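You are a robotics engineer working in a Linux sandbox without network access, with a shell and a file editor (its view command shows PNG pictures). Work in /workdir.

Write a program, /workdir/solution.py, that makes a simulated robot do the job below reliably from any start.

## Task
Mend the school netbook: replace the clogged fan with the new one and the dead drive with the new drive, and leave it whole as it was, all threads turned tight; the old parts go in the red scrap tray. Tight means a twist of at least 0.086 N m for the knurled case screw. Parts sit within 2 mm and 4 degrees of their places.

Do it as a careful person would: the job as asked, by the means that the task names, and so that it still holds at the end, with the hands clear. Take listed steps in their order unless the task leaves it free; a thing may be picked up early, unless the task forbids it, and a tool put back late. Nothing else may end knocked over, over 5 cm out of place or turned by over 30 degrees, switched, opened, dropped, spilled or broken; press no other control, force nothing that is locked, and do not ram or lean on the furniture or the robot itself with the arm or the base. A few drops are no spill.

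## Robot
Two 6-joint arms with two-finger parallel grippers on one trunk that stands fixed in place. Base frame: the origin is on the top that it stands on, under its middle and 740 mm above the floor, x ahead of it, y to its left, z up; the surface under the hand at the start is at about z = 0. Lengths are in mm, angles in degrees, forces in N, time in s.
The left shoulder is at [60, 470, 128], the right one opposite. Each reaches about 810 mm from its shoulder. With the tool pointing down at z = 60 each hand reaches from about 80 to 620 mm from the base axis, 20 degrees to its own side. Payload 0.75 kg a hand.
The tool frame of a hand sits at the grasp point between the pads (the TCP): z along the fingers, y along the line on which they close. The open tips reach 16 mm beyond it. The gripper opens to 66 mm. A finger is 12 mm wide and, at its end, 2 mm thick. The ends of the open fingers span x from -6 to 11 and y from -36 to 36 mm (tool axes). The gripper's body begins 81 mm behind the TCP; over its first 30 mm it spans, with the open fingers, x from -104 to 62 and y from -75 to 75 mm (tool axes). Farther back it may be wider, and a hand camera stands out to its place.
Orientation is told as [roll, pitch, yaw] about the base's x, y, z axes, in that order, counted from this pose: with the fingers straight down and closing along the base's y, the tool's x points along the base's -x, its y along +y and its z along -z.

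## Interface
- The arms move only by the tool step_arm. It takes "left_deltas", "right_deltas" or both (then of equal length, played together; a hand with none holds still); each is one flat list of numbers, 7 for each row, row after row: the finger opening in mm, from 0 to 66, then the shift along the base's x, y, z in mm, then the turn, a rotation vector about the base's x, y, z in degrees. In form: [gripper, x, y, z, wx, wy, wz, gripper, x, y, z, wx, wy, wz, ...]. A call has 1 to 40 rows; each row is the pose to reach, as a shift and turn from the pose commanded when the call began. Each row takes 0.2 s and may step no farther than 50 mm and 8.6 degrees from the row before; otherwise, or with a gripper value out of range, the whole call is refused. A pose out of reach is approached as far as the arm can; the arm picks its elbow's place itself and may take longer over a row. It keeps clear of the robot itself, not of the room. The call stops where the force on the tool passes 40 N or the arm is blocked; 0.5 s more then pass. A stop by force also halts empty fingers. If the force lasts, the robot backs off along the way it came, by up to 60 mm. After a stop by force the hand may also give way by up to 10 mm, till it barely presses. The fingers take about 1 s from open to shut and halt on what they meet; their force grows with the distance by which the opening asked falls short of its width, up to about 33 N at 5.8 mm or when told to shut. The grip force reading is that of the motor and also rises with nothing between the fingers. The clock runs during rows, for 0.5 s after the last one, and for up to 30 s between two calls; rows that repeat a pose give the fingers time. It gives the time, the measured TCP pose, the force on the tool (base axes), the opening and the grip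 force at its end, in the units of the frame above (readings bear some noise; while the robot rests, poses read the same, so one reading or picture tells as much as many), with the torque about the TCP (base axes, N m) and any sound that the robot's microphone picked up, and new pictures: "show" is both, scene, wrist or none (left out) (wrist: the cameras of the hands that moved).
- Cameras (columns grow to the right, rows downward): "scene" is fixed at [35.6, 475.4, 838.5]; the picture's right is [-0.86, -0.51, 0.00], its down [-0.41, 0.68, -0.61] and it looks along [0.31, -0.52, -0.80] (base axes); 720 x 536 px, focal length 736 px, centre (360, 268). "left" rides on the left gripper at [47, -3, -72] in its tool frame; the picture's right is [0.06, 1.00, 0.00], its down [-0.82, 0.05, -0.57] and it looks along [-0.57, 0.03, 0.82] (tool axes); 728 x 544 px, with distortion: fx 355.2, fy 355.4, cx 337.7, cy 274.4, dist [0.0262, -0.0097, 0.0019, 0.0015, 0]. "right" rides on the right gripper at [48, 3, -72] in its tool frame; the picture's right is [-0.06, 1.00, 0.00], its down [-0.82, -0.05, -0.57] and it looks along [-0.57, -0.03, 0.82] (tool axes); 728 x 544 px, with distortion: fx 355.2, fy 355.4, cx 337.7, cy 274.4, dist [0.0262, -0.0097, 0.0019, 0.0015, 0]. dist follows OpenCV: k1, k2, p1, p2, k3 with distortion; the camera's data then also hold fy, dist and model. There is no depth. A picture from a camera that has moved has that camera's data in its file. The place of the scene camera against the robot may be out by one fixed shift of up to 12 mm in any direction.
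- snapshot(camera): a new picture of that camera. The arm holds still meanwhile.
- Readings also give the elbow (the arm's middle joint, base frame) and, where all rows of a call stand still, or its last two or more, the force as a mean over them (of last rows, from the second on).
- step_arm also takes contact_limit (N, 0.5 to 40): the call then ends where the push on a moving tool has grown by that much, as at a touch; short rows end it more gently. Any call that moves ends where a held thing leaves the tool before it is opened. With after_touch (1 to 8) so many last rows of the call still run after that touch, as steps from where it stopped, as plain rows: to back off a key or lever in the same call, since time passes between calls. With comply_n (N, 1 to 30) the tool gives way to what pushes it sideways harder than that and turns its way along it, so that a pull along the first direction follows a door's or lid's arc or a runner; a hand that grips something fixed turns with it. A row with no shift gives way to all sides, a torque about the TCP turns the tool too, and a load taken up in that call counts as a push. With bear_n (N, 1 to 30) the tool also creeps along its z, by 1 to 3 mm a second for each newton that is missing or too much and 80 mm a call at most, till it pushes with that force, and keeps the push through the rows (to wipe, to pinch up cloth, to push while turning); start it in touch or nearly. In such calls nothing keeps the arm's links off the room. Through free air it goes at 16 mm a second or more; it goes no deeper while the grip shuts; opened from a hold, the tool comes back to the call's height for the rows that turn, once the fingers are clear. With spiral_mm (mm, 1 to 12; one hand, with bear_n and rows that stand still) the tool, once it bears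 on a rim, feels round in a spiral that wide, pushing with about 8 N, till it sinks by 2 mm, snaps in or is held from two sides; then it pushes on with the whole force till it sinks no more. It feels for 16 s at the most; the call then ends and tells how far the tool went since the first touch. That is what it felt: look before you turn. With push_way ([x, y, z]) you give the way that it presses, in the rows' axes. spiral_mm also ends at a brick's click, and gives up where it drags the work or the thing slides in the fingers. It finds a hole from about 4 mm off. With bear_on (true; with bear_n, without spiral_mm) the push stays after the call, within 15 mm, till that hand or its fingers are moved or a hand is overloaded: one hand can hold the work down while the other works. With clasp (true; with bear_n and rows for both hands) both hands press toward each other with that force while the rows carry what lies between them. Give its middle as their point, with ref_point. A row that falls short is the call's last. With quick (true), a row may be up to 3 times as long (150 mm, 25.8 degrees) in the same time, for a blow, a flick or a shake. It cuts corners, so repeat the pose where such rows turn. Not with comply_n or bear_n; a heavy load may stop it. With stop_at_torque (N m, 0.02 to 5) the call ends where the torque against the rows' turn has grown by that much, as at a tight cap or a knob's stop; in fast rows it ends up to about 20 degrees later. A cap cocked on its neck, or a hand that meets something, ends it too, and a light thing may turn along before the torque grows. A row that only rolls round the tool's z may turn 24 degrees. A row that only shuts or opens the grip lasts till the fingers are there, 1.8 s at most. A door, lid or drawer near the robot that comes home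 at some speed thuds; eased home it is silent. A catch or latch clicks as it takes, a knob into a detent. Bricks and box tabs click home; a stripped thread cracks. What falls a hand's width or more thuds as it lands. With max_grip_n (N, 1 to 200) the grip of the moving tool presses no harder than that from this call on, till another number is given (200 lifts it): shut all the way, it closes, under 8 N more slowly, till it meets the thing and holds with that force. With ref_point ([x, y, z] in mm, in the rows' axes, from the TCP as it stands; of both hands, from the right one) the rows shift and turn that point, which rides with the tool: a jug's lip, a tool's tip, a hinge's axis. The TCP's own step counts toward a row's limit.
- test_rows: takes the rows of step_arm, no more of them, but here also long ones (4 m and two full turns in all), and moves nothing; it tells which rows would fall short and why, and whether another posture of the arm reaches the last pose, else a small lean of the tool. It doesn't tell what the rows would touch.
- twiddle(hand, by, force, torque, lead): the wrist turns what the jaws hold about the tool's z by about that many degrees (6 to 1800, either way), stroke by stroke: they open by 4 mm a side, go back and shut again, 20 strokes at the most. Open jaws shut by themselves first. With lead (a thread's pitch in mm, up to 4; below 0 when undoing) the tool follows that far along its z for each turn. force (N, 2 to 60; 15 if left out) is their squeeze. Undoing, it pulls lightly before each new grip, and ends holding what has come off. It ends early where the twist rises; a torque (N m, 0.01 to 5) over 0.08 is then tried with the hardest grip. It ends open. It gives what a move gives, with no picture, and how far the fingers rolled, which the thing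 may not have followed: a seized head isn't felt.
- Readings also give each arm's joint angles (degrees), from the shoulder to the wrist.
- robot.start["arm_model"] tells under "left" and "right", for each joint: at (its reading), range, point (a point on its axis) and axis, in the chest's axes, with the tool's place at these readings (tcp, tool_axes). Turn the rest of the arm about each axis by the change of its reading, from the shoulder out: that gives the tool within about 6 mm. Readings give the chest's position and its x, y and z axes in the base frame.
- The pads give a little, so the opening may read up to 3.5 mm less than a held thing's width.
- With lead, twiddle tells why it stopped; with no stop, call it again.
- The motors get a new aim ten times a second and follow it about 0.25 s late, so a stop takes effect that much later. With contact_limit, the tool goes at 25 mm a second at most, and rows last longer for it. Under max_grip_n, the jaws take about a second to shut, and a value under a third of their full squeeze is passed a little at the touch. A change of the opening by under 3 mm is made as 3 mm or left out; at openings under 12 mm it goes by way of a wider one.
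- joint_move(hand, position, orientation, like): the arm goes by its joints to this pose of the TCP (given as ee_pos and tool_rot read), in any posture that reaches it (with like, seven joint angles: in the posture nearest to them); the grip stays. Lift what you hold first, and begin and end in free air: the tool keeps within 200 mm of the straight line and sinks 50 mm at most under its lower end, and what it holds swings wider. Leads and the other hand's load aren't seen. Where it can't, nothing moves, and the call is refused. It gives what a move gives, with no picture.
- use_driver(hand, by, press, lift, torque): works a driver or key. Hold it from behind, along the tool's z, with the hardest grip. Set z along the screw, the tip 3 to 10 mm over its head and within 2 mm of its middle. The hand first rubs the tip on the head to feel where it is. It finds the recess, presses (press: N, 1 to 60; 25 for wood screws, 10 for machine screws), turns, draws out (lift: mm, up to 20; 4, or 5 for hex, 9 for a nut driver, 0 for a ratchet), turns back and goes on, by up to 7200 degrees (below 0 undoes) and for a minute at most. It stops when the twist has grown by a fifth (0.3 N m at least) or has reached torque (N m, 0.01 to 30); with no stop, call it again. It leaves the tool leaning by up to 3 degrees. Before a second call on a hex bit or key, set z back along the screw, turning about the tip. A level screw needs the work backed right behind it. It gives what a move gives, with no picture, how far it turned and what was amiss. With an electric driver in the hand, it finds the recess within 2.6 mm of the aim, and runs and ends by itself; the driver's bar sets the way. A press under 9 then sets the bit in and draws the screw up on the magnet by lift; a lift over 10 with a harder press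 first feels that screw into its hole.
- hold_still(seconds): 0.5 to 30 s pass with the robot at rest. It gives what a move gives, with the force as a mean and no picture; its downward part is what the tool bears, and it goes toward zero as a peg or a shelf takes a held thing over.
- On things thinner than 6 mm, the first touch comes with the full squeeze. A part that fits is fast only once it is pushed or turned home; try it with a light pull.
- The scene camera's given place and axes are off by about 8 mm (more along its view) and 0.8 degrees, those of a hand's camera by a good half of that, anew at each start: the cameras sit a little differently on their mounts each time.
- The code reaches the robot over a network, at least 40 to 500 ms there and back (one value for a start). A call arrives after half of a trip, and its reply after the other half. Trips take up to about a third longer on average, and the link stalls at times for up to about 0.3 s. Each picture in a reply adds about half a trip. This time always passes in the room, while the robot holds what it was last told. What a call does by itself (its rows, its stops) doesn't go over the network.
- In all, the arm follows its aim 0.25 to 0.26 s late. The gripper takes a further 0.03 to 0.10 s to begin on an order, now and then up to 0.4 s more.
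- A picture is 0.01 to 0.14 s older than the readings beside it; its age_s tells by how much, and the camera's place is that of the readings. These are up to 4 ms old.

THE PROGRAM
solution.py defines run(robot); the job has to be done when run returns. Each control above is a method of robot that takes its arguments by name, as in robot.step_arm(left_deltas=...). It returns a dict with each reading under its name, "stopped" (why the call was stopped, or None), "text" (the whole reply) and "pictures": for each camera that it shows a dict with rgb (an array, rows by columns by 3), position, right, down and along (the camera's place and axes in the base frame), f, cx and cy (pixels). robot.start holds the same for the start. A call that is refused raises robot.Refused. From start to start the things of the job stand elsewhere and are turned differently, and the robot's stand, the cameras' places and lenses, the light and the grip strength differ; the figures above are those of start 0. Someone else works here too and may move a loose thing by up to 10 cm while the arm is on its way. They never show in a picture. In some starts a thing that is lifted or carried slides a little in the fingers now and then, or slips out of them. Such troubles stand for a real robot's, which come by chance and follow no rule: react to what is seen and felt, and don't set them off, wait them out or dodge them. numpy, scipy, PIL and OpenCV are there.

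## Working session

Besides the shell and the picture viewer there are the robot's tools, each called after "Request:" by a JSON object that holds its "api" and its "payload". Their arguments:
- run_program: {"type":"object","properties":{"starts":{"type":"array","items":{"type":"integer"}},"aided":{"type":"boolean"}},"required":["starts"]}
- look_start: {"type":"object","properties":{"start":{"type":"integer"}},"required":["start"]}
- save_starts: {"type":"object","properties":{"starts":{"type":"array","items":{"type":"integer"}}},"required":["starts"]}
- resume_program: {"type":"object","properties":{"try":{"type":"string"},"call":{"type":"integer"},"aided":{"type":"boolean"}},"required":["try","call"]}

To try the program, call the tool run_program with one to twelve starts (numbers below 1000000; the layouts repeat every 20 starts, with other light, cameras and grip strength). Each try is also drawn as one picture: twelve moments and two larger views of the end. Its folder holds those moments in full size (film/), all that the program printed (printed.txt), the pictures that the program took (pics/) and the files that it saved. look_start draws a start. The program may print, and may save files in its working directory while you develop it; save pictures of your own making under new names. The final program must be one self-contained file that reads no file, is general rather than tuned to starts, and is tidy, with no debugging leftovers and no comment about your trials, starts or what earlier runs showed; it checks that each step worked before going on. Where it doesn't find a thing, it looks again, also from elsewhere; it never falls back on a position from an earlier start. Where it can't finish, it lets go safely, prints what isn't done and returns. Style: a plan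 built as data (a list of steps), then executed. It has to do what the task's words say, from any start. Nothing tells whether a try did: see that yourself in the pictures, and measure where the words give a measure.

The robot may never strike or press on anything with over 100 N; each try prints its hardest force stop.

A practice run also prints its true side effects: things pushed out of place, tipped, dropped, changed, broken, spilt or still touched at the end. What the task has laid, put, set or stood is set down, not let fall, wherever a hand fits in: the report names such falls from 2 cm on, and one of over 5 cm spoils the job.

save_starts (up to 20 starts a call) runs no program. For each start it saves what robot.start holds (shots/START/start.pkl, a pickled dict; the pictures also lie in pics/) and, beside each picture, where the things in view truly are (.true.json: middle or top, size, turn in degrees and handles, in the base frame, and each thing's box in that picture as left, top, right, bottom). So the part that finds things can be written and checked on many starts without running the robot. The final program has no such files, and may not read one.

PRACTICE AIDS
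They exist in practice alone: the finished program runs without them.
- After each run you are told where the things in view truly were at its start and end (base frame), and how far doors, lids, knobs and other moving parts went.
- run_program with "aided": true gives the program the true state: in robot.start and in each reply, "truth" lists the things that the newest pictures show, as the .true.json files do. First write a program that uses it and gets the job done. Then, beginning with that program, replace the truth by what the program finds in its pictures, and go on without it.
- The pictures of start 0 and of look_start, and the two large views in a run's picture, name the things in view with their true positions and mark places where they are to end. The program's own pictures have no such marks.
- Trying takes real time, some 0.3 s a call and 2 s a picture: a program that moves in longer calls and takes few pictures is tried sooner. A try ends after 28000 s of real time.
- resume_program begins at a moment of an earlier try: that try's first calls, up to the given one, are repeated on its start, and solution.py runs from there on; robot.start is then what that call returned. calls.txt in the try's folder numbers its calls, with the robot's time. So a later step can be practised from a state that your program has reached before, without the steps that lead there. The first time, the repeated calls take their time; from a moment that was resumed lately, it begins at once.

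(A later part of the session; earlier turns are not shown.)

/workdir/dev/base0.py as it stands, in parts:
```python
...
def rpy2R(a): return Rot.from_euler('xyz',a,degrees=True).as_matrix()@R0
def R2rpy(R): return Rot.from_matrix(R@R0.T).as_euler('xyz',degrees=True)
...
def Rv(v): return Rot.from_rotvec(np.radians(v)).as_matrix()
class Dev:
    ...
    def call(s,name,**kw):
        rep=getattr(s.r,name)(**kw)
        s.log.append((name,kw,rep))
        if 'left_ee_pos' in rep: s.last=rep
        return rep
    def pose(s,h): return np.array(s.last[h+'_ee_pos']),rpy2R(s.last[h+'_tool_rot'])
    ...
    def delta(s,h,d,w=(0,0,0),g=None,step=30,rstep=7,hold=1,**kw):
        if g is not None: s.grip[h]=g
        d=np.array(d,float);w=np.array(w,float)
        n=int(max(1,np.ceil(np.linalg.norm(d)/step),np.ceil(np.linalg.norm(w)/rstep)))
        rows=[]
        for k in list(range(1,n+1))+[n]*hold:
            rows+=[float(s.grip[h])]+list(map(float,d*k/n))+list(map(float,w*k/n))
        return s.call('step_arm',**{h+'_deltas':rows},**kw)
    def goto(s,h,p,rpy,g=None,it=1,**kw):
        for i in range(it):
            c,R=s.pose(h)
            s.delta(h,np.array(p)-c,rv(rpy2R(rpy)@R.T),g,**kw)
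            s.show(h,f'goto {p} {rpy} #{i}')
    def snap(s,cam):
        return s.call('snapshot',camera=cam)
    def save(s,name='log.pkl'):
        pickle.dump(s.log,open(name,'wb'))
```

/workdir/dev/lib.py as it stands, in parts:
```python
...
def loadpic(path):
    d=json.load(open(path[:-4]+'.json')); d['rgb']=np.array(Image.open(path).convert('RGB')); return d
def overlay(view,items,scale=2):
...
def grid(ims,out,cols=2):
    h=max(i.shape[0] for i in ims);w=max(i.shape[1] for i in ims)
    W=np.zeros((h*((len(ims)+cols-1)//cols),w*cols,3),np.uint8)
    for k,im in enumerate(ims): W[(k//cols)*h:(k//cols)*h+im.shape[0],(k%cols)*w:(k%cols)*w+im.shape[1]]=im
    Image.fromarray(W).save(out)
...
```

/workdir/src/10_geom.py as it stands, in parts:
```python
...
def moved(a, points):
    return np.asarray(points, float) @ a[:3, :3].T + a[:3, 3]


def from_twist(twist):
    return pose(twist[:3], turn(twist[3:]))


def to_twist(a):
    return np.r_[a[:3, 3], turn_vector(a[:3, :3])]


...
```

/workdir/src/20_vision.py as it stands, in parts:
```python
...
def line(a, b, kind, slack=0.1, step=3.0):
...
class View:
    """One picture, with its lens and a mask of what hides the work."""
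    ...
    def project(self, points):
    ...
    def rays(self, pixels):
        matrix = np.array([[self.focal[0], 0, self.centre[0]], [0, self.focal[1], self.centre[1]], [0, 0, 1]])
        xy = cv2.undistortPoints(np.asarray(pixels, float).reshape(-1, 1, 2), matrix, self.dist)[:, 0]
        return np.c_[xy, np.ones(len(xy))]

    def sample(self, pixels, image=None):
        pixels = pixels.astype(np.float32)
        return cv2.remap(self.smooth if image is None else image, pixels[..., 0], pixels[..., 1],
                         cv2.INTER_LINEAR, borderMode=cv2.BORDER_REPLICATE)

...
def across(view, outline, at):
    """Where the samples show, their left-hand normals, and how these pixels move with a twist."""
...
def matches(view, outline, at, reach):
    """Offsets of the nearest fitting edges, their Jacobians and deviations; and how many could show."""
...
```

View /workdir/v/a.png

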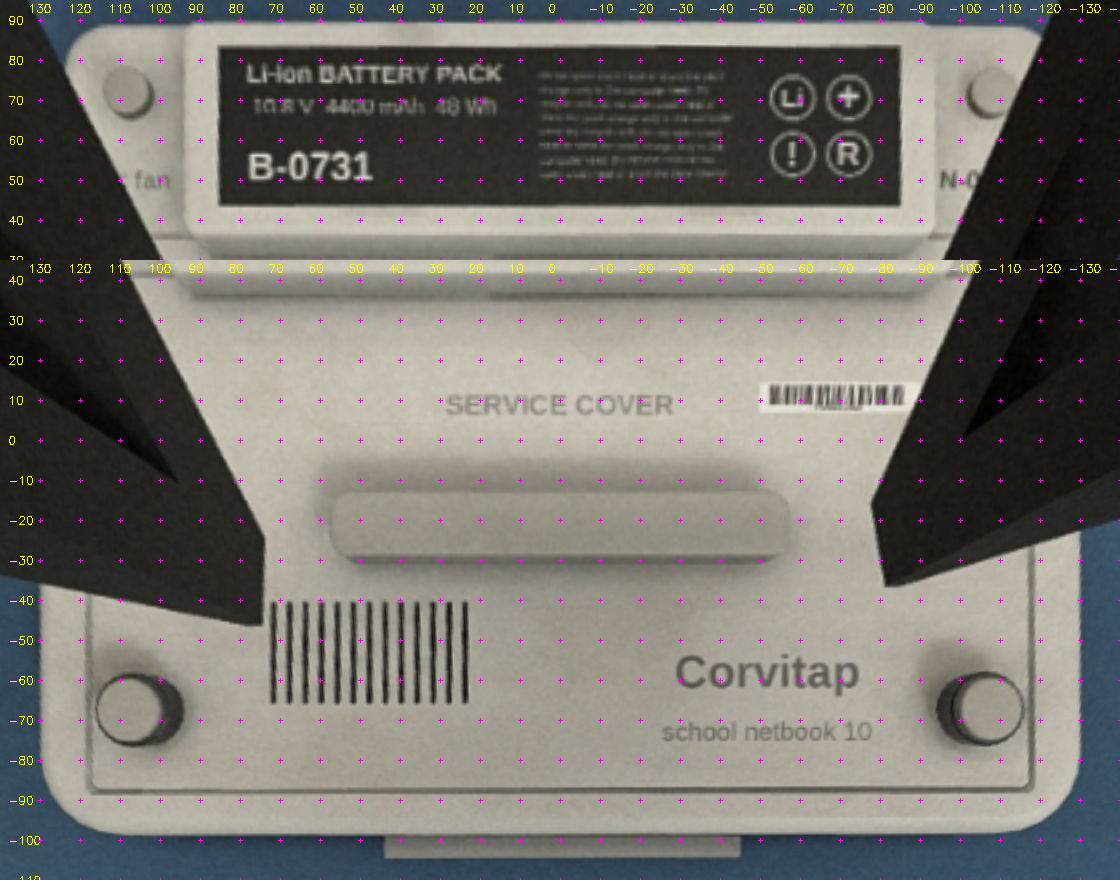

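View /workdir/v/b.png

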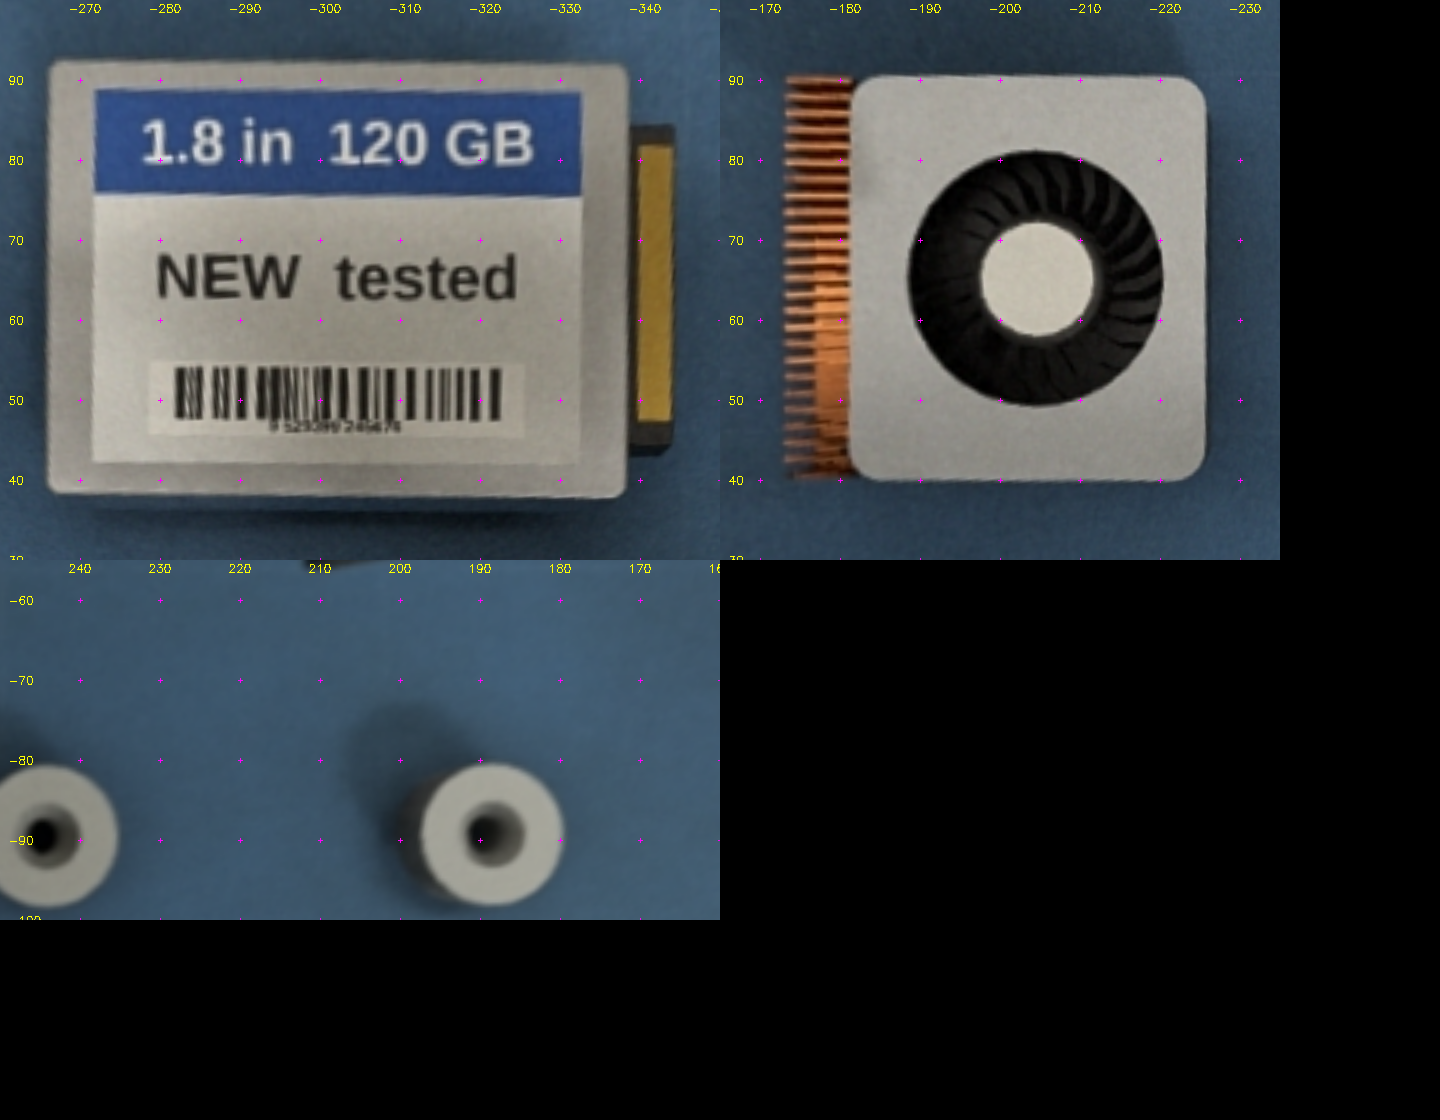

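```bash
cd /workdir; cat > dev/e2.py <<'EOF'
def run(robot):
    D=Dev(robot)
    D.show=lambda *a:None
    rng=np.random.default_rng(int(robot.start['left_ee_pos'][1]*10))
    N=[t for t in robot.start['truth'] if t['name']=='school netbook'][0]['centre']
    try:
        for h,s in(('right',-1),('left',1)):
            o='left' if h=='right' else 'right'
            D.goto(o,[300,-s*330,230],[0,0,0])
            D.goto(h,[170,s*170,150],[0,15,0])
            for w in (66,54,36,18,0):
                D.delta(h,[0,0,0],g=w,hold=5); D.snap(h)
            D.delta(h,[0,0,0],g=66,hold=5)
            D.goto(h,[N[0]-30,N[1]+s*90,150],[0,0,0])
            for yaw in (0,45,90,0,-45,-90):
                D.goto(h,[N[0]-30,N[1]+s*90,150],[0,0,yaw]); D.snap(h)
            for k in range(16):
                yaw=rng.choice([-90,-40,0,40,90])
                y=rng.uniform(10,300); x=rng.uniform(-70,50)
                p=[N[0]+x,N[1]+s*y,rng.uniform(110,150) if y<190 else rng.uniform(85,140)]
                lean=rng.uniform(-5,10)+(15 if y<90 else 0)
                R=Rv([-s*lean,0,0])@Rv([0,rng.uniform(-5,10),0])@rpy2R([0,0,yaw])
                D.goto(h,[D.pose(h)[0][0],D.pose(h)[0][1],150],D.last[h+'_tool_rot'])
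                D.goto(h,[p[0],p[1],150],R2rpy(R)); D.goto(h,p,R2rpy(R)); D.snap(h)
            D.goto(h,[D.pose(h)[0][0],D.pose(h)[0][1],150],D.last[h+'_tool_rot'])
            D.goto(h,[N[0]-68,N[1]+s*103,120],[0,0,0])
            tot=np.zeros(6)
            for k in range(40):
                d=rng.normal(0,1,6)*[2,2,2,.6,.6,.6]*rng.choice([.3,1,2])-0.3*tot; tot+=d
                D.delta(h,d[:3],d[3:],hold=int(rng.choice([0,0,2])))
                if k%5==4: D.snap(h)
            D.call('hold_still',seconds=3)
            D.goto(h,[300,s*300,230],[0,0,0])
    finally:
        D.save()
EOF
cat dev/base0.py dev/e2.py > solution.py
```

```text
(no output)
```

Request:
{"api": "run_program", "payload": {"starts": [3,8,1], "aided": true}}

```text
start 3: the program ran to its end; ended at 370 s after 284 calls; force stops 0; side effects: none; picture: runs/003_start3/film.png
truly, at the start (base frame, mm): new fan middle [410.0, -245.0, 25.0], turned -90.0 degrees; new drive middle [410.0, -350.0, 24.0], turned -90.0 degrees; service cover middle [321.0, -45.0, 54.0], turned -90.0 degrees; knurled case screw middle [277.0, 58.0, 52.0], turned -90.0 degrees; knurled case screw middle [277.0, -148.0, 52.0], turned -90.0 degrees; long-life battery middle [407.0, -45.0, 47.0], turned -90.0 degrees; clogged fan middle [320.0, 5.0, 41.0], turned -90.0 degrees; scrap tray top [390.0, 215.0, 16.0], turned -90.0 degrees; red scrap tray middle [390.0, 215.0, 23.0], turned -90.0 degrees; school netbook middle [345.0, -45.0, 33.0], turned -90.0 degrees; blue work board middle [340.0, -45.0, 11.0], turned -90.0 degrees; netbook leaflet middle [610.0, -70.0, 133.0], turned -90.0 degrees
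truly, at the end (base frame, mm): new fan middle [410.0, -245.0, 25.0], turned -90.0 degrees; new drive middle [410.0, -350.0, 24.0], turned -90.0 degrees; service cover middle [321.0, -45.0, 54.0], turned -90.0 degrees; knurled case screw middle [277.0, 58.0, 52.0], turned -90.0 degrees; knurled case screw middle [277.0, -148.0, 52.0], turned -90.0 degrees; long-life battery middle [407.0, -45.0, 47.0], turned -90.0 degrees; clogged fan middle [320.0, 5.0, 41.0], turned -90.0 degrees; scrap tray top [390.0, 215.0, 16.0], turned -90.0 degrees; red scrap tray middle [390.0, 215.0, 23.0], turned -90.0 degrees; school netbook middle [345.0, -45.0, 33.0], turned -90.0 degrees; blue work board middle [340.0, -45.0, 11.0], turned -90.0 degrees; netbook leaflet middle [610.0, -70.0, 133.0], turned -90.0 degrees

start 8: the program ran to its end; ended at 383 s after 284 calls; force stops 0; side effects: none; picture: runs/003_start8/film.png
truly, at the start (base frame, mm): new fan middle [410.0, -195.0, 25.0], turned -90.0 degrees; new drive middle [410.0, -300.0, 24.0], turned -90.0 degrees; service cover middle [322.0, 5.0, 54.0], turned -90.0 degrees; knurled case screw middle [277.0, 108.0, 52.0], turned -90.0 degrees; knurled case screw middle [277.0, -98.0, 52.0], turned -90.0 degrees; long-life battery middle [407.0, 5.0, 47.0], turned -90.0 degrees; clogged fan middle [320.0, 55.0, 41.0], turned -90.0 degrees; scrap tray top [390.0, 265.0, 16.0], turned -90.0 degrees; school netbook middle [345.0, 5.0, 33.0], turned -90.0 degrees; blue work board middle [340.0, 5.0, 11.0], turned -90.0 degrees; red scrap tray middle [390.0, 265.0, 23.0], turned -90.0 degrees; netbook leaflet middle [605.0, 5.0, 133.0], turned -90.0 degrees
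truly, at the end (base frame, mm): new fan middle [410.0, -195.0, 25.0], turned -90.0 degrees; new drive middle [410.0, -300.0, 24.0], turned -90.0 degrees; service cover middle [322.0, 5.0, 54.0], turned -90.0 degrees; knurled case screw middle [277.0, 108.0, 52.0], turned -90.0 degrees; knurled case screw middle [277.0, -98.0, 52.0], turned -90.0 degrees; long-life battery middle [407.0, 5.0, 47.0], turned -90.0 degrees; clogged fan middle [320.0, 55.0, 41.0], turned -90.0 degrees; scrap tray top [390.0, 265.0, 16.0], turned -90.0 degrees; red scrap tray middle [390.0, 265.0, 23.0], turned -90.0 degrees; school netbook middle [345.0, 5.0, 33.0], turned -90.0 degrees; blue work board middle [340.0, 5.0, 11.0], turned -90.0 degrees; netbook leaflet middle [605.0, 5.0, 133.0], turned -90.0 degrees

start 1: the program ran to its end; ended at 334 s after 284 calls; force stops 0; side effects: none; picture: runs/003_start1/film.png
truly, at the start (base frame, mm): new fan middle [360.0, -195.0, 25.0], turned -90.0 degrees; new drive middle [360.0, -300.0, 24.0], turned -90.0 degrees; service cover middle [272.0, 5.0, 54.0], turned -90.0 degrees; knurled case screw middle [227.0, 108.0, 52.0], turned -90.0 degrees; knurled case screw middle [227.0, -98.0, 52.0], turned -90.0 degrees; long-life battery middle [357.0, 5.0, 47.0], turned -90.0 degrees; clogged fan middle [270.0, 55.0, 41.0], turned -90.0 degrees; scrap tray top [340.0, 265.0, 16.0], turned -90.0 degrees; red scrap tray middle [340.0, 265.0, 23.0], turned -90.0 degrees; school netbook middle [295.0, 5.0, 33.0], turned -90.0 degrees; blue work board middle [290.0, 5.0, 11.0], turned -90.0 degrees; netbook leaflet middle [562.0, -1.0, 133.0], turned -91.0 degrees
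truly, at the end (base frame, mm): new fan middle [360.0, -195.0, 25.0], turned -90.0 degrees; new drive middle [360.0, -300.0, 24.0], turned -90.0 degrees; service cover middle [272.0, 5.0, 54.0], turned -90.0 degrees; knurled case screw middle [227.0, 108.0, 52.0], turned -90.0 degrees; knurled case screw middle [227.0, -98.0, 52.0], turned -90.0 degrees; long-life battery middle [357.0, 5.0, 47.0], turned -90.0 degrees; clogged fan middle [270.0, 55.0, 41.0], turned -90.0 degrees; scrap tray top [340.0, 265.0, 16.0], turned -90.0 degrees; red scrap tray middle [340.0, 265.0, 23.0], turned -90.0 degrees; school netbook middle [295.0, 5.0, 33.0], turned -90.0 degrees; blue work board middle [290.0, 5.0, 11.0], turned -90.0 degrees; netbook leaflet middle [562.0, -1.0, 133.0], turned -91.0 degrees
```

```bash
ls /workdir/runs
```

```text
002_start3
003_start1
003_start3
003_start8
```

```bash
cd /workdir; F=$(ls runs/003_start8/pics/*_right.png | sed -n 2,6p); G=$(ls runs/003_start8/pics/*_left.png | sed -n 2p); python3 - $F $G <<'EOF'
import sys; sys.path.insert(0,'dev')
from lib import *
ims=[(255*(loadpic(f)['rgb']/255.)**0.55).astype(np.uint8) for f in sys.argv[1:]]
grid(ims,'v/a.png',2)
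EOF
```

```text
(no output)
```

View /workdir/v/a.png

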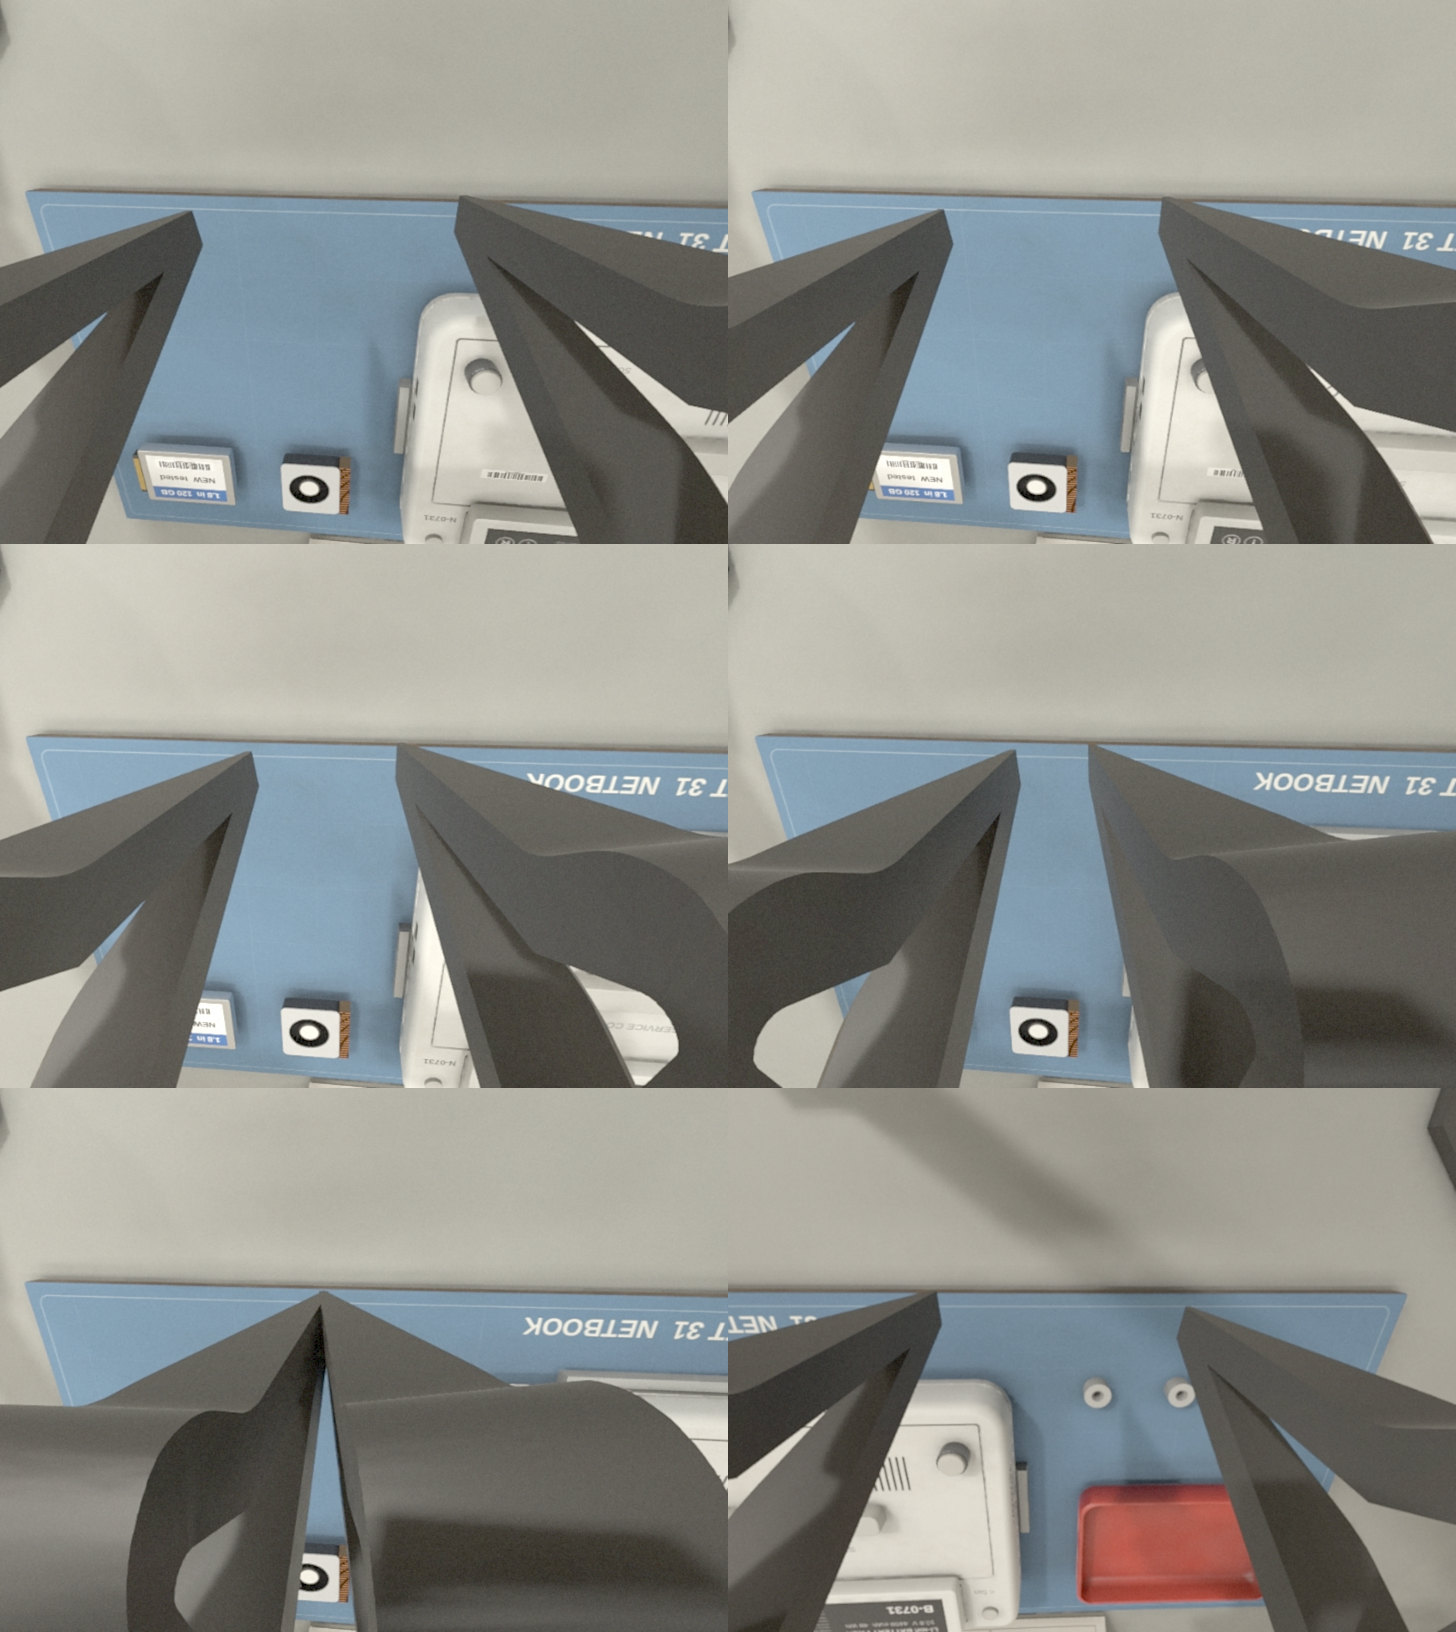

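```bash
cd /workdir; cat > dev/f1.py <<'EOF'
from lib import *
from scipy.optimize import least_squares
def reading(r,h): return pose(r[h+'_ee_pos'],Rotation.from_euler('xyz',r[h+'_tool_rot'],degrees=True).as_matrix()@DOWN)
data=[] # (key, hand, view, width)
nom={'left':[], 'right':[]}
for s in range(20):
    d=pickle.load(open(f'shots/{s}/start.pkl','rb'))
    for h in nom:
        v=View(d['pictures'][h]); nom[h].append(inv(reading(d,h))@v.told)
        if s not in(1,3,8): data.append(((s,h),h,v,d[h+'_width']))
for h in nom:
    a=np.array(nom[h]); nom[h]=pose(a[:,:3,3].mean(0),Rotation.from_matrix(a[:,:3,:3]).mean().as_matrix()); print(h,a[:,:3,3].std(0),to_twist(nom[h]))
for s in (1,3,8):
    L=pickle.load(open(f'runs/003_start{s}/log.pkl','rb')); n={'left':0,'right':0}
    for nm,kw,r in L:
        if nm=='snapshot':
            h=kw['camera']; n[h]+=1
            if n[h]<=4: data.append(((s,h),h,View(r['pictures'][h]),last[h+'_width']))
        else: last=r
# initial from pixels
v=[d for d in data if d[0]==(8,'right')][0][2]
def tri(pa,pb,wa,wb,side):
    T=nom['right']
    def f(X): return np.r_[v.project(moved(inv(T),np.array([X[0],side*(X[1]+wa/2),X[2]])))-pa,v.project(moved(inv(T),np.array([X[0],side*(X[1]+wb/2),X[2]])))-pb]
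    return least_squares(f,[0,0,10]).x
print([d[3] for d in data if d[0]==(8,'right')])
print('B',tri([192,211],[251,208],66,36,-1),tri([462,196],[400,199],66,36,1))
print('C',tri([202,244],[258,240],66,36,-1),tri([454,231],[396,233],66,36,1))
def lin(B,pa,pb,side):
    T=nom['right']; N=[]
    for p,w in((pa,66),(pb,36)):
        b=moved(inv(T),np.array([B[0],side*(B[1]+w/2),B[2]])); N.append(np.cross(b,v.rays([p])[0]))
    d=T[:3,:3]@np.cross(*N); return d/-d[2]*[1,side,1]
B=tri([192,211],[251,208],66,36,-1);C=tri([202,244],[258,240],66,36,-1)
print(lin(B,[0,267],[0,315],-1),lin(C,[85,544],[176,544],-1))
B=tri([462,196],[400,199],66,36,1);C=tri([454,231],[396,233],66,36,1)
print(lin(B,[728,254],[700,287],1),lin(C,[595,544],[495,544],1))
pickle.dump((nom,[(k,h,{'rgb':x.rgb,'f':355.2,'fy':355.4,'cx':337.7,'cy':274.4,'dist':x.dist,'position':[0,0,0],'right':[1,0,0],'down':[0,1,0],'along':[0,0,1]},w) for k,h,x,w in data]),open('dev/fing.pkl','wb'))
EOF
python3 dev/f1.py
```

```text
left [0.43 0.48 0.19] [ 47.37  -2.89 -71.52 -28.1  -26.45  83.63]
right [0.23 0.22 0.24] [ 47.51   2.84 -72.39 -26.89 -28.53  90.23]
[66.0, 54.0, 36.0, 18.0]
B [11.08  3.04 10.24] [11.31 -1.84  9.79]
C [2.02 2.87 9.6 ] [ 1.59 -2.42 10.16]
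[ 0.33  0.03 -1.  ] [-0.35  0.1  -1.  ]
[ 0.2   0.48 -1.  ] [-0.37  0.13 -1.  ]
```

```bash
cd /workdir; cat > dev/f2.py <<'EOF'
from lib import *
from scipy.optimize import least_squares
nom,data=pickle.load(open('dev/fing.pkl','rb'))
def extract(v):
    """silhouette lines by colour-free search: returns for each finger edge points (near, tip, far)"""
    g=cv2.GaussianBlur(v.rgb.max(-1),(0,0),1.0).astype(float)
    thr=np.median(g[470:540,20:60] if False else np.r_[g[530,20:40],g[530,690:710]])
    return thr
# line params per finger: B(3) C(3) dB(2) dC(2)
x0=np.array([11,0.5,10,2,.3,10,.33,.05,-.35,.1, 11,.5,10,2,.3,10,.33,.05,-.35,.1])
def outline(x,w):
    out=[]
    for side,p in((-1,x[:10]),(1,x[10:])):
        f=lambda q:np.array([q[0],side*(q[1]+w/2),q[2]])
        B,C=p[:3],p[3:6];dB=np.r_[p[6:8],-1];dC=np.r_[p[8:10],-1]
        for a,b,n in((B+dB*30,B+dB*1.5,22),(B+(C-B)*.15,B+(C-B)*.85,10),(C+dC*1.5,C+dC*55,30)):
            a,b=f(a),f(b)
            if side==-1: a,b=b,a
            out.append(line(a,b,DARK,0.02,np.linalg.norm(b-a)/(n+.5)))
    return np.vstack(out)
if __name__=='__main__':
    V=[View(d[2]) for d in data]
    # robust silhouette corner picks through independent 2D line fits
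    obs=[]
    from scipy.ndimage import label
    ims=[]
    for (key,h,_,w),v in zip(data,V):
        if key!=(8,'right'): continue
        ims.append(overlay(v,[(outline(x0,w),inv(nom[h]@from_twist([0,0,0,0,0,0])),None)],1))
    grid(ims,'v/a.png')
EOF
cat > dev/f3.py <<'EOF'
from lib import *
from scipy.optimize import least_squares
nom,data=pickle.load(open('dev/fing.pkl','rb'))
# 2D: find the three silhouette lines of each finger, by brute force over tip place and slopes
def lines2d(v,w,h):
    g=v.smooth.mean(-1); res=[]
    for side in(-1,1):
        T=inv(nom[h]); best=[]
        B0=v.project(moved(T,np.array([11,side*(w/2+.5),10.]))); 
        def score(a,b,sgn):
            t=np.linspace(0.03,1,60)[:,None]; d=(b-a); n=np.stack([d[...,1],-d[...,0]],-1); n=n/np.linalg.norm(n,axis=-1,keepdims=True)*sgn
            p=a[:,None]+d[:,None]*t[None]
            i=v.sample(p+1.5*n[:,None],g); o=v.sample(p-1.5*n[:,None],g)
            return (np.clip((o-i)/(i+15),-.3,.5)*(i<75)).mean(1)
        out=[]
        for name,angs,length,sgn,off in(('near',np.arange(8,32,.5),110,side,0),('far',np.arange(58,90,.5),230,-side,34)):
            A=[];Bb=[]
            for an in angs:
                d=np.array([side*np.cos(np.radians(an)),np.sin(np.radians(an))]); n=np.array([d[1],-d[0]])
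                for o in np.arange(-45,45,1.):
                    a=B0+[0,off]+n*o+d*25; A.append(a);Bb.append(a+d*length)
            A=np.array(A);Bb=np.array(Bb); s=score(A,Bb,-sgn); k=s.argmax(); out.append((A[k],Bb[k],s[k]))
        res.append(out)
    return res
ims=[];R=[]
for key,h,p,w in data:
    v=View(p); r=lines2d(v,w,h); R.append(r)
    im=v.rgb.copy()
    for f in r:
        for a,b,s in f: cv2.line(im,tuple(np.int32(a)),tuple(np.int32(b)),(0,255,0),1)
    if key in((8,'right'),(0,'left'),(5,'left')): ims.append(im)
grid(ims,'v/a.png',3); pickle.dump(R,open('dev/fl.pkl','wb'))
print(np.array([[[x[2] for x in f] for f in r] for r in R]).reshape(-1,4).min(1))
EOF
python3 dev/f3.py; python3 - <<'EOF'
import sys; sys.path.insert(0,'/workdir/dev')
from lib import *
def reading(r,h): return pose(r[h+'_ee_pos'],Rotation.from_euler('xyz',r[h+'_tool_rot'],degrees=True).as_matrix()@DOWN)
for s in (1,3,8):
    L=pickle.load(open(f'/workdir/runs/003_start{s}/log.pkl','rb')); a={'left':[],'right':[]}
    for nm,kw,r in L:
        if nm=='snapshot':
            h=kw['camera']; a[h].append(to_twist(inv(reading(last,h))@View(r['pictures'][h]).told))
        else: last=r
    for h in a: print(s,h,np.mean(a[h],0),np.std(a[h],0), to_twist(inv(reading(L[0][2],h))@View(L[0][2]['pictures'][h]).told))
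EOF
```

```text
[0.49 0.5  0.48 0.48 0.43 0.4  0.45 0.49 0.45 0.36 0.47 0.38 0.47 0.48 0.48 0.46 0.48 0.29 0.48 0.47 0.47 0.31 0.4  0.25 0.47 0.47 0.46 0.37 0.47 0.44 0.47 0.4  0.43
 0.48 0.48 0.49 0.5  0.48 0.38 0.45 0.43 0.35 0.45 0.44 0.43 0.48 0.45 0.44 0.36 0.4  0.47 0.49 0.49 0.49 0.42 0.4  0.34 0.36]
1 left [ 47.07  -3.01 -71.5  -28.04 -26.39  83.62] [0.4  0.36 0.22 0.09 0.05 0.06] [ 47.08  -3.22 -71.61 -28.07 -26.33  83.63]
1 right [ 47.38   2.95 -72.51 -26.82 -28.46  90.21] [0.21 0.18 0.21 0.06 0.06 0.04] [ 47.12   2.8  -72.52 -26.82 -28.42  90.15]
3 left [ 47.37  -2.7  -71.55 -28.08 -26.46  83.67] [0.36 0.56 0.16 0.04 0.04 0.04] [ 47.28  -2.28 -71.3  -28.15 -26.4   83.66]
3 right [ 47.65   3.06 -72.26 -26.89 -28.53  90.26] [0.3  0.24 0.37 0.06 0.09 0.08] [ 47.53   3.08 -72.41 -26.9  -28.52  90.22]
8 left [ 47.16  -3.03 -71.47 -28.05 -26.45  83.72] [0.39 0.37 0.22 0.06 0.06 0.06] [ 47.14  -3.32 -71.61 -28.07 -26.48  83.7 ]
8 right [ 47.41   2.84 -72.42 -26.86 -28.52  90.29] [0.22 0.21 0.18 0.05 0.06 0.04] [ 47.27   2.5  -72.48 -26.93 -28.5   90.3 ]
```

View /workdir/v/a.png

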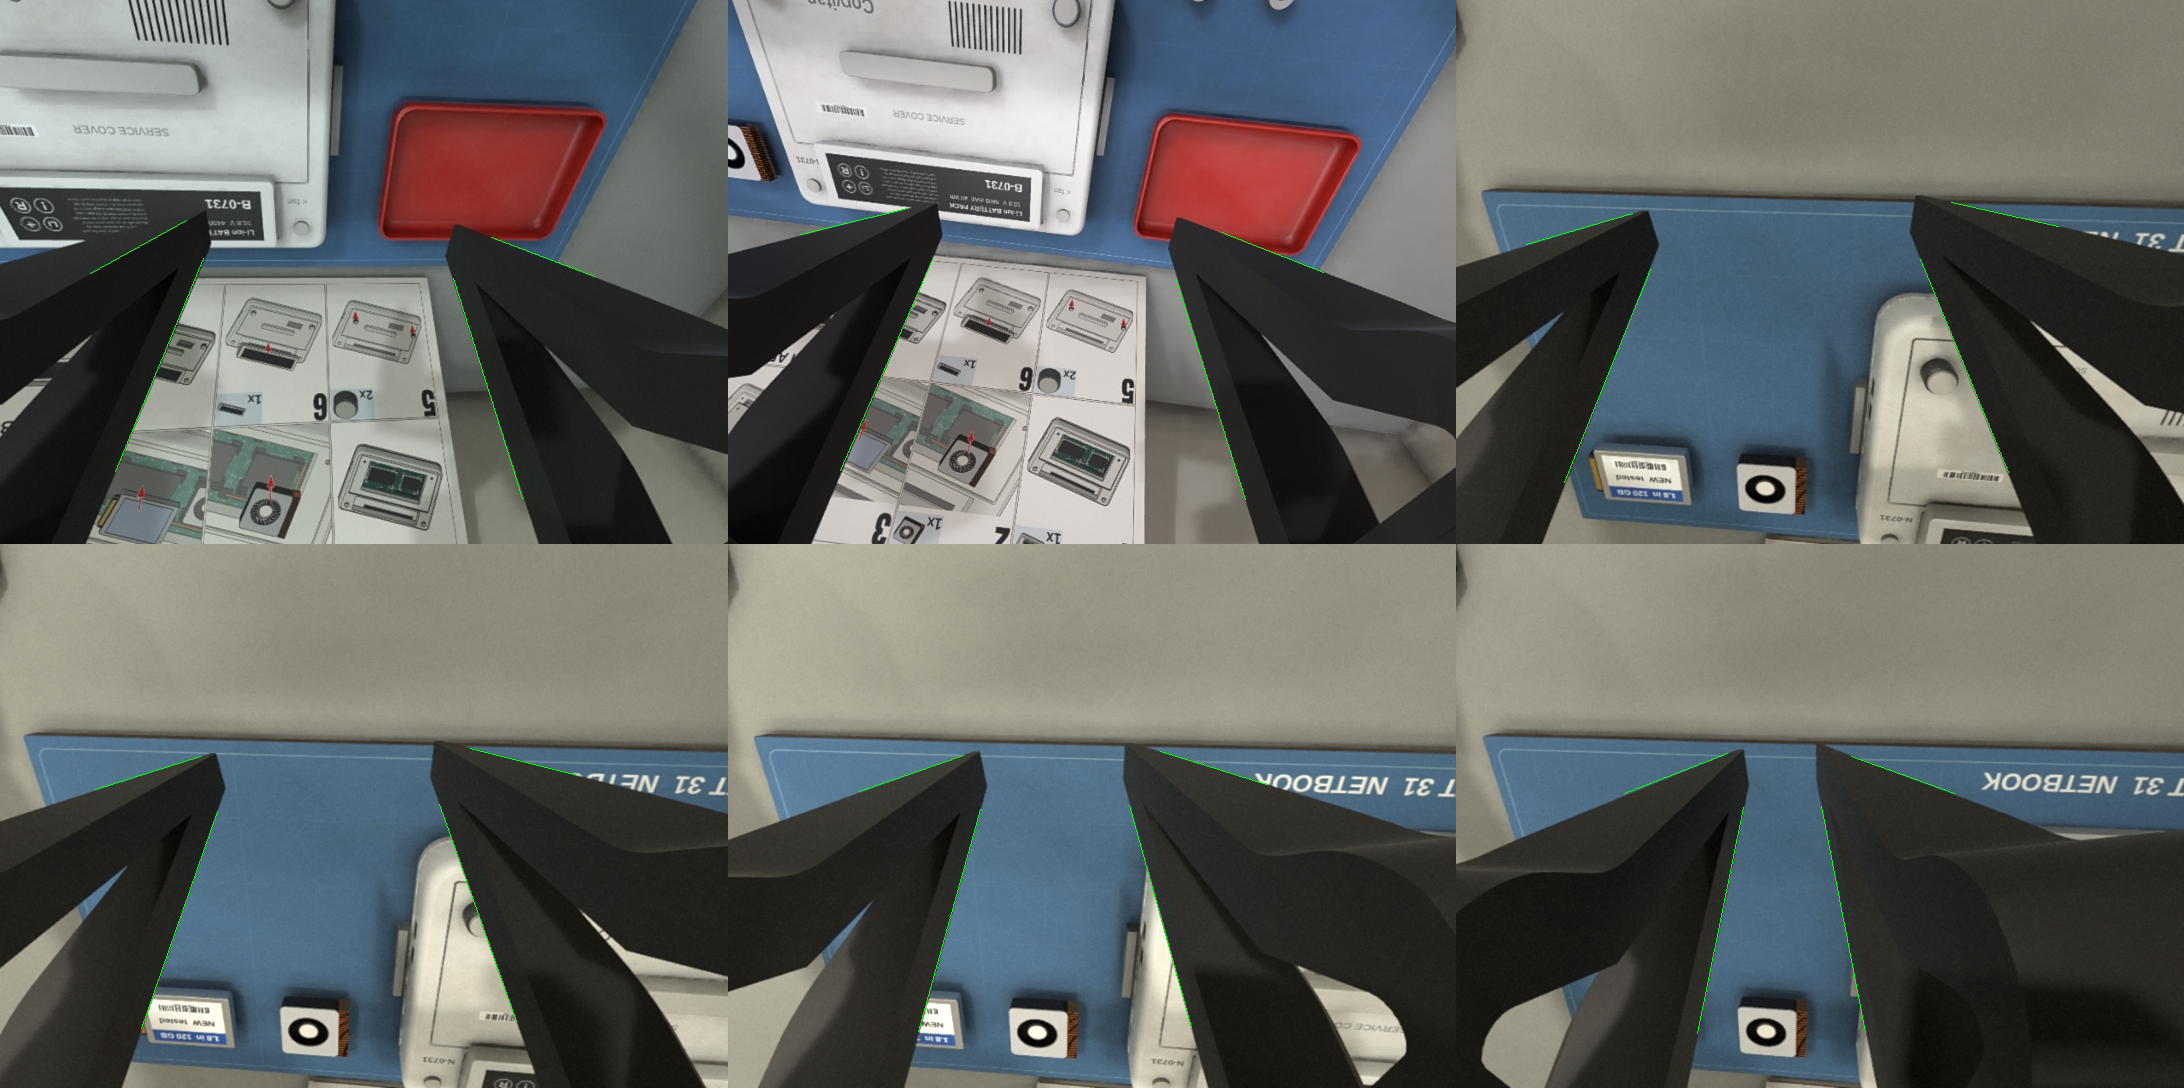

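```bash
cd /workdir; cat > dev/f4.py <<'EOF'
from lib import *
from scipy.optimize import least_squares
nom,data=pickle.load(open('dev/fing.pkl','rb')); R=pickle.load(open('dev/fl.pkl','rb'))
V=[View(d[2]) for d in data]; keys=sorted({d[0] for d in data})
# per finger lines: near edge (x,y at z=10, dx,dy per -z), far edge (same), tip edge (y,z at x=5; dy,dz per x)
def lines(p,side,w):
    m=np.array([1,side,1.]); o=np.array([0,side*w/2,0])
    return [(np.array([p[0],p[1],10])*m+o,np.array([p[2],p[3],-1])*m),(np.array([p[4],p[5],10])*m+o,np.array([p[6],p[7],-1])*m),(np.array([5,p[8],p[9]])*m+o,np.array([1,p[10],p[11]])*m)]
p0=np.array([11,1,.33,.3,2,.3,-.3,.05,.3,10,0,0])
obs=[]
for i,(r,v) in enumerate(zip(R,V)):
    for f in(0,1):
        for e in(0,1): obs.append((i,f,e,v.rays(np.array(r[f][e][:2])),1.))
def res(x,obs,sym):
    out=[]; Ts={k:inv(nom[k[1]]@from_twist(x[24+6*j:30+6*j])) for j,k in enumerate(keys)}
    for i,f,e,rays,sg in obs:
        T=Ts[data[i][0]]; a,d=lines(x[12*f:12*f+12],2*f-1,data[i][3])[e]
        n=np.cross(moved(T,a),T[:3,:3]@d); out.append(rays@n/np.linalg.norm(n[:2])*355/sg)
    out=np.concatenate(out); out=np.sign(out)*np.sqrt(np.log1p(out**2/4)*4)
    return np.r_[out,(x[24:].reshape(-1,6)/[2.5,2.5,2.5,.35,.35,.35]).ravel(),(x[:24]-np.r_[p0,p0])/10,(x[:12]-x[12:24])*sym]
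x=np.r_[p0,p0,np.zeros(6*len(keys))]
x=least_squares(res,x,args=(obs,.1),max_nfev=30).x
print(x[:24].reshape(2,12))
# tip edges and subpixel edges
for it in range(3):
    obs=[]
    for i,v in enumerate(V):
        key,h,_,w=data[i]; j=keys.index(key); T=inv(nom[h]@from_twist(x[24+6*j:30+6*j]))
        for f in(0,1):
            Ls=lines(x[12*f:12*f+12],2*f-1,w)
            pn=[v.project(moved(T,np.array([a,a+d*20]))) for a,d in Ls]
            for e,(a,d) in enumerate(Ls):
                if e==2 and it==0:
                    # put the tip line through both silhouette lines at the dark boundary
                    t=(2.5,-2.5)
                t0,t1={0:(28,3),1:(3,50),2:(3.2,-3.2)}[e]
                if e==2:
                    t0=-5+x[12*f]-2.5; t1=-5+x[12*f+4]+1.5
                A,B=a+d*t0,a+d*t1
                if f==0: A,B=B,A
                o=line(A,B,DARK,0,np.linalg.norm(B-A)/12.5)
                idx,off,J,dev,_=matches(v,o,T,(14 if it==0 else 5) if e==2 else 4)
                px,nr,_,_=across(v,o,T); ok=dev<0.33
                if ok.sum()>3: obs.append((i,f,e,v.rays((px[idx]+nr[idx]*off[:,None])[ok]),0.5 if it else 1))
    s=least_squares(res,x,args=(obs,.1),max_nfev=15); x=s.x
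    n=sum(len(o[3]) for o in obs); print(it,n,np.median(np.abs(s.fun[:n])),[sum(o[2]==e for o in obs) for e in range(3)]); print(x[:24].reshape(2,12))
M=x[24:].reshape(-1,6); print(M.mean(0),M.std(0))
k=0;E={}
for o in obs:
    E.setdefault((o[1],o[2],round(data[o[0]][3])),[]).append(np.median(s.fun[k:k+len(o[3])])*.5); k+=len(o[3])
for kk in sorted(E): print(kk,round(np.median(E[kk]),2),round(np.std(E[kk]),2),end=' | ')
pickle.dump((x,keys),open('dev/fx.pkl','wb'))
for k,m in zip(keys,M):
    if k[0] in (1,3,8): print(k,m)
EOF
time python3 dev/f4.py
```

```text
[[ 8.4   5.44  0.24  0.37 -4.01  0.55 -0.34  0.1   0.3  10.    0.   -0.  ]
 [10.    2.89  0.21  0.44 -1.75  0.49 -0.37  0.11  0.3  10.   -0.   -0.  ]]
0 3893 0.1562622802025992 [106, 116, 115]
[[ 9.6   3.8   0.21  0.42 -2.27 -0.14 -0.36  0.1  -0.82 15.22 -0.07  0.46]
 [ 9.98  3.84  0.2   0.44 -2.1   0.72 -0.37  0.1   0.33 14.21 -0.01  0.08]]
1 3994 0.19640921784819387 [116, 116, 115]
[[ 9.69  3.64  0.21  0.42 -2.26 -0.16 -0.36  0.1  -0.53 14.17  0.01  0.05]
 [ 9.96  3.97  0.2   0.43 -2.19  0.77 -0.37  0.1   0.39 14.2   0.01  0.02]]
2 4000 0.17743033727872856 [116, 116, 115]
[[ 9.69  3.64  0.21  0.42 -2.28 -0.15 -0.36  0.1  -0.53 14.18  0.01  0.04]
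 [ 9.98  3.93  0.2   0.44 -2.19  0.77 -0.37  0.1   0.38 14.18  0.01  0.02]]
[ 0.02 -0.01 -0.03 -0.01  0.   -0.05] [2.82 2.35 3.91 0.25 0.39 0.34]
(0, 0, 18) -0.08 0.14 | (0, 0, 36) -0.01 0.08 | (0, 0, 54) -0.0 0.04 | (0, 0, 66) -0.01 0.19 | (0, 1, 18) -0.03 0.15 | (0, 1, 36) 0.12 0.03 | (0, 1, 54) -0.02 0.08 | (0, 1, 66) 0.0 0.08 | (0, 2, 18) 0.01 0.12 | (0, 2, 36) -0.07 0.1 | (0, 2, 54) 0.07 0.07 | (0, 2, 66) 0.01 0.12 | (1, 0, 18) 0.08 0.18 | (1, 0, 36) 0.01 0.08 | (1, 0, 54) 0.02 0.05 | (1, 0, 66) 0.01 0.08 | (1, 1, 18) 0.1 0.15 | (1, 1, 36) -0.12 0.08 | (1, 1, 54) 0.04 0.08 | (1, 1, 66) 0.0 0.12 | (1, 2, 18) -0.12 0.15 | (1, 2, 36) 0.08 0.11 | (1, 2, 54) -0.05 0.06 | (1, 2, 66) -0.01 0.07 | (1, 'left') [-2.93 -3.36  0.46  0.39 -0.56  0.17]
(1, 'right') [ 0.85  0.53 -5.19 -0.33 -0.12 -0.16]
(3, 'left') [-1.53  1.82  3.65  0.09  0.78 -0.1 ]
(3, 'right') [ 1.85  1.91 -1.72 -0.14 -0.18  0.13]
(8, 'left') [ 0.48 -1.12 -1.78  0.06  0.8  -0.3 ]
(8, 'right') [ 4.05 -0.45  5.59  0.27 -0.37 -0.29]
real	2m45.007s
user	2m55.936s
sys	0m0.332s
```

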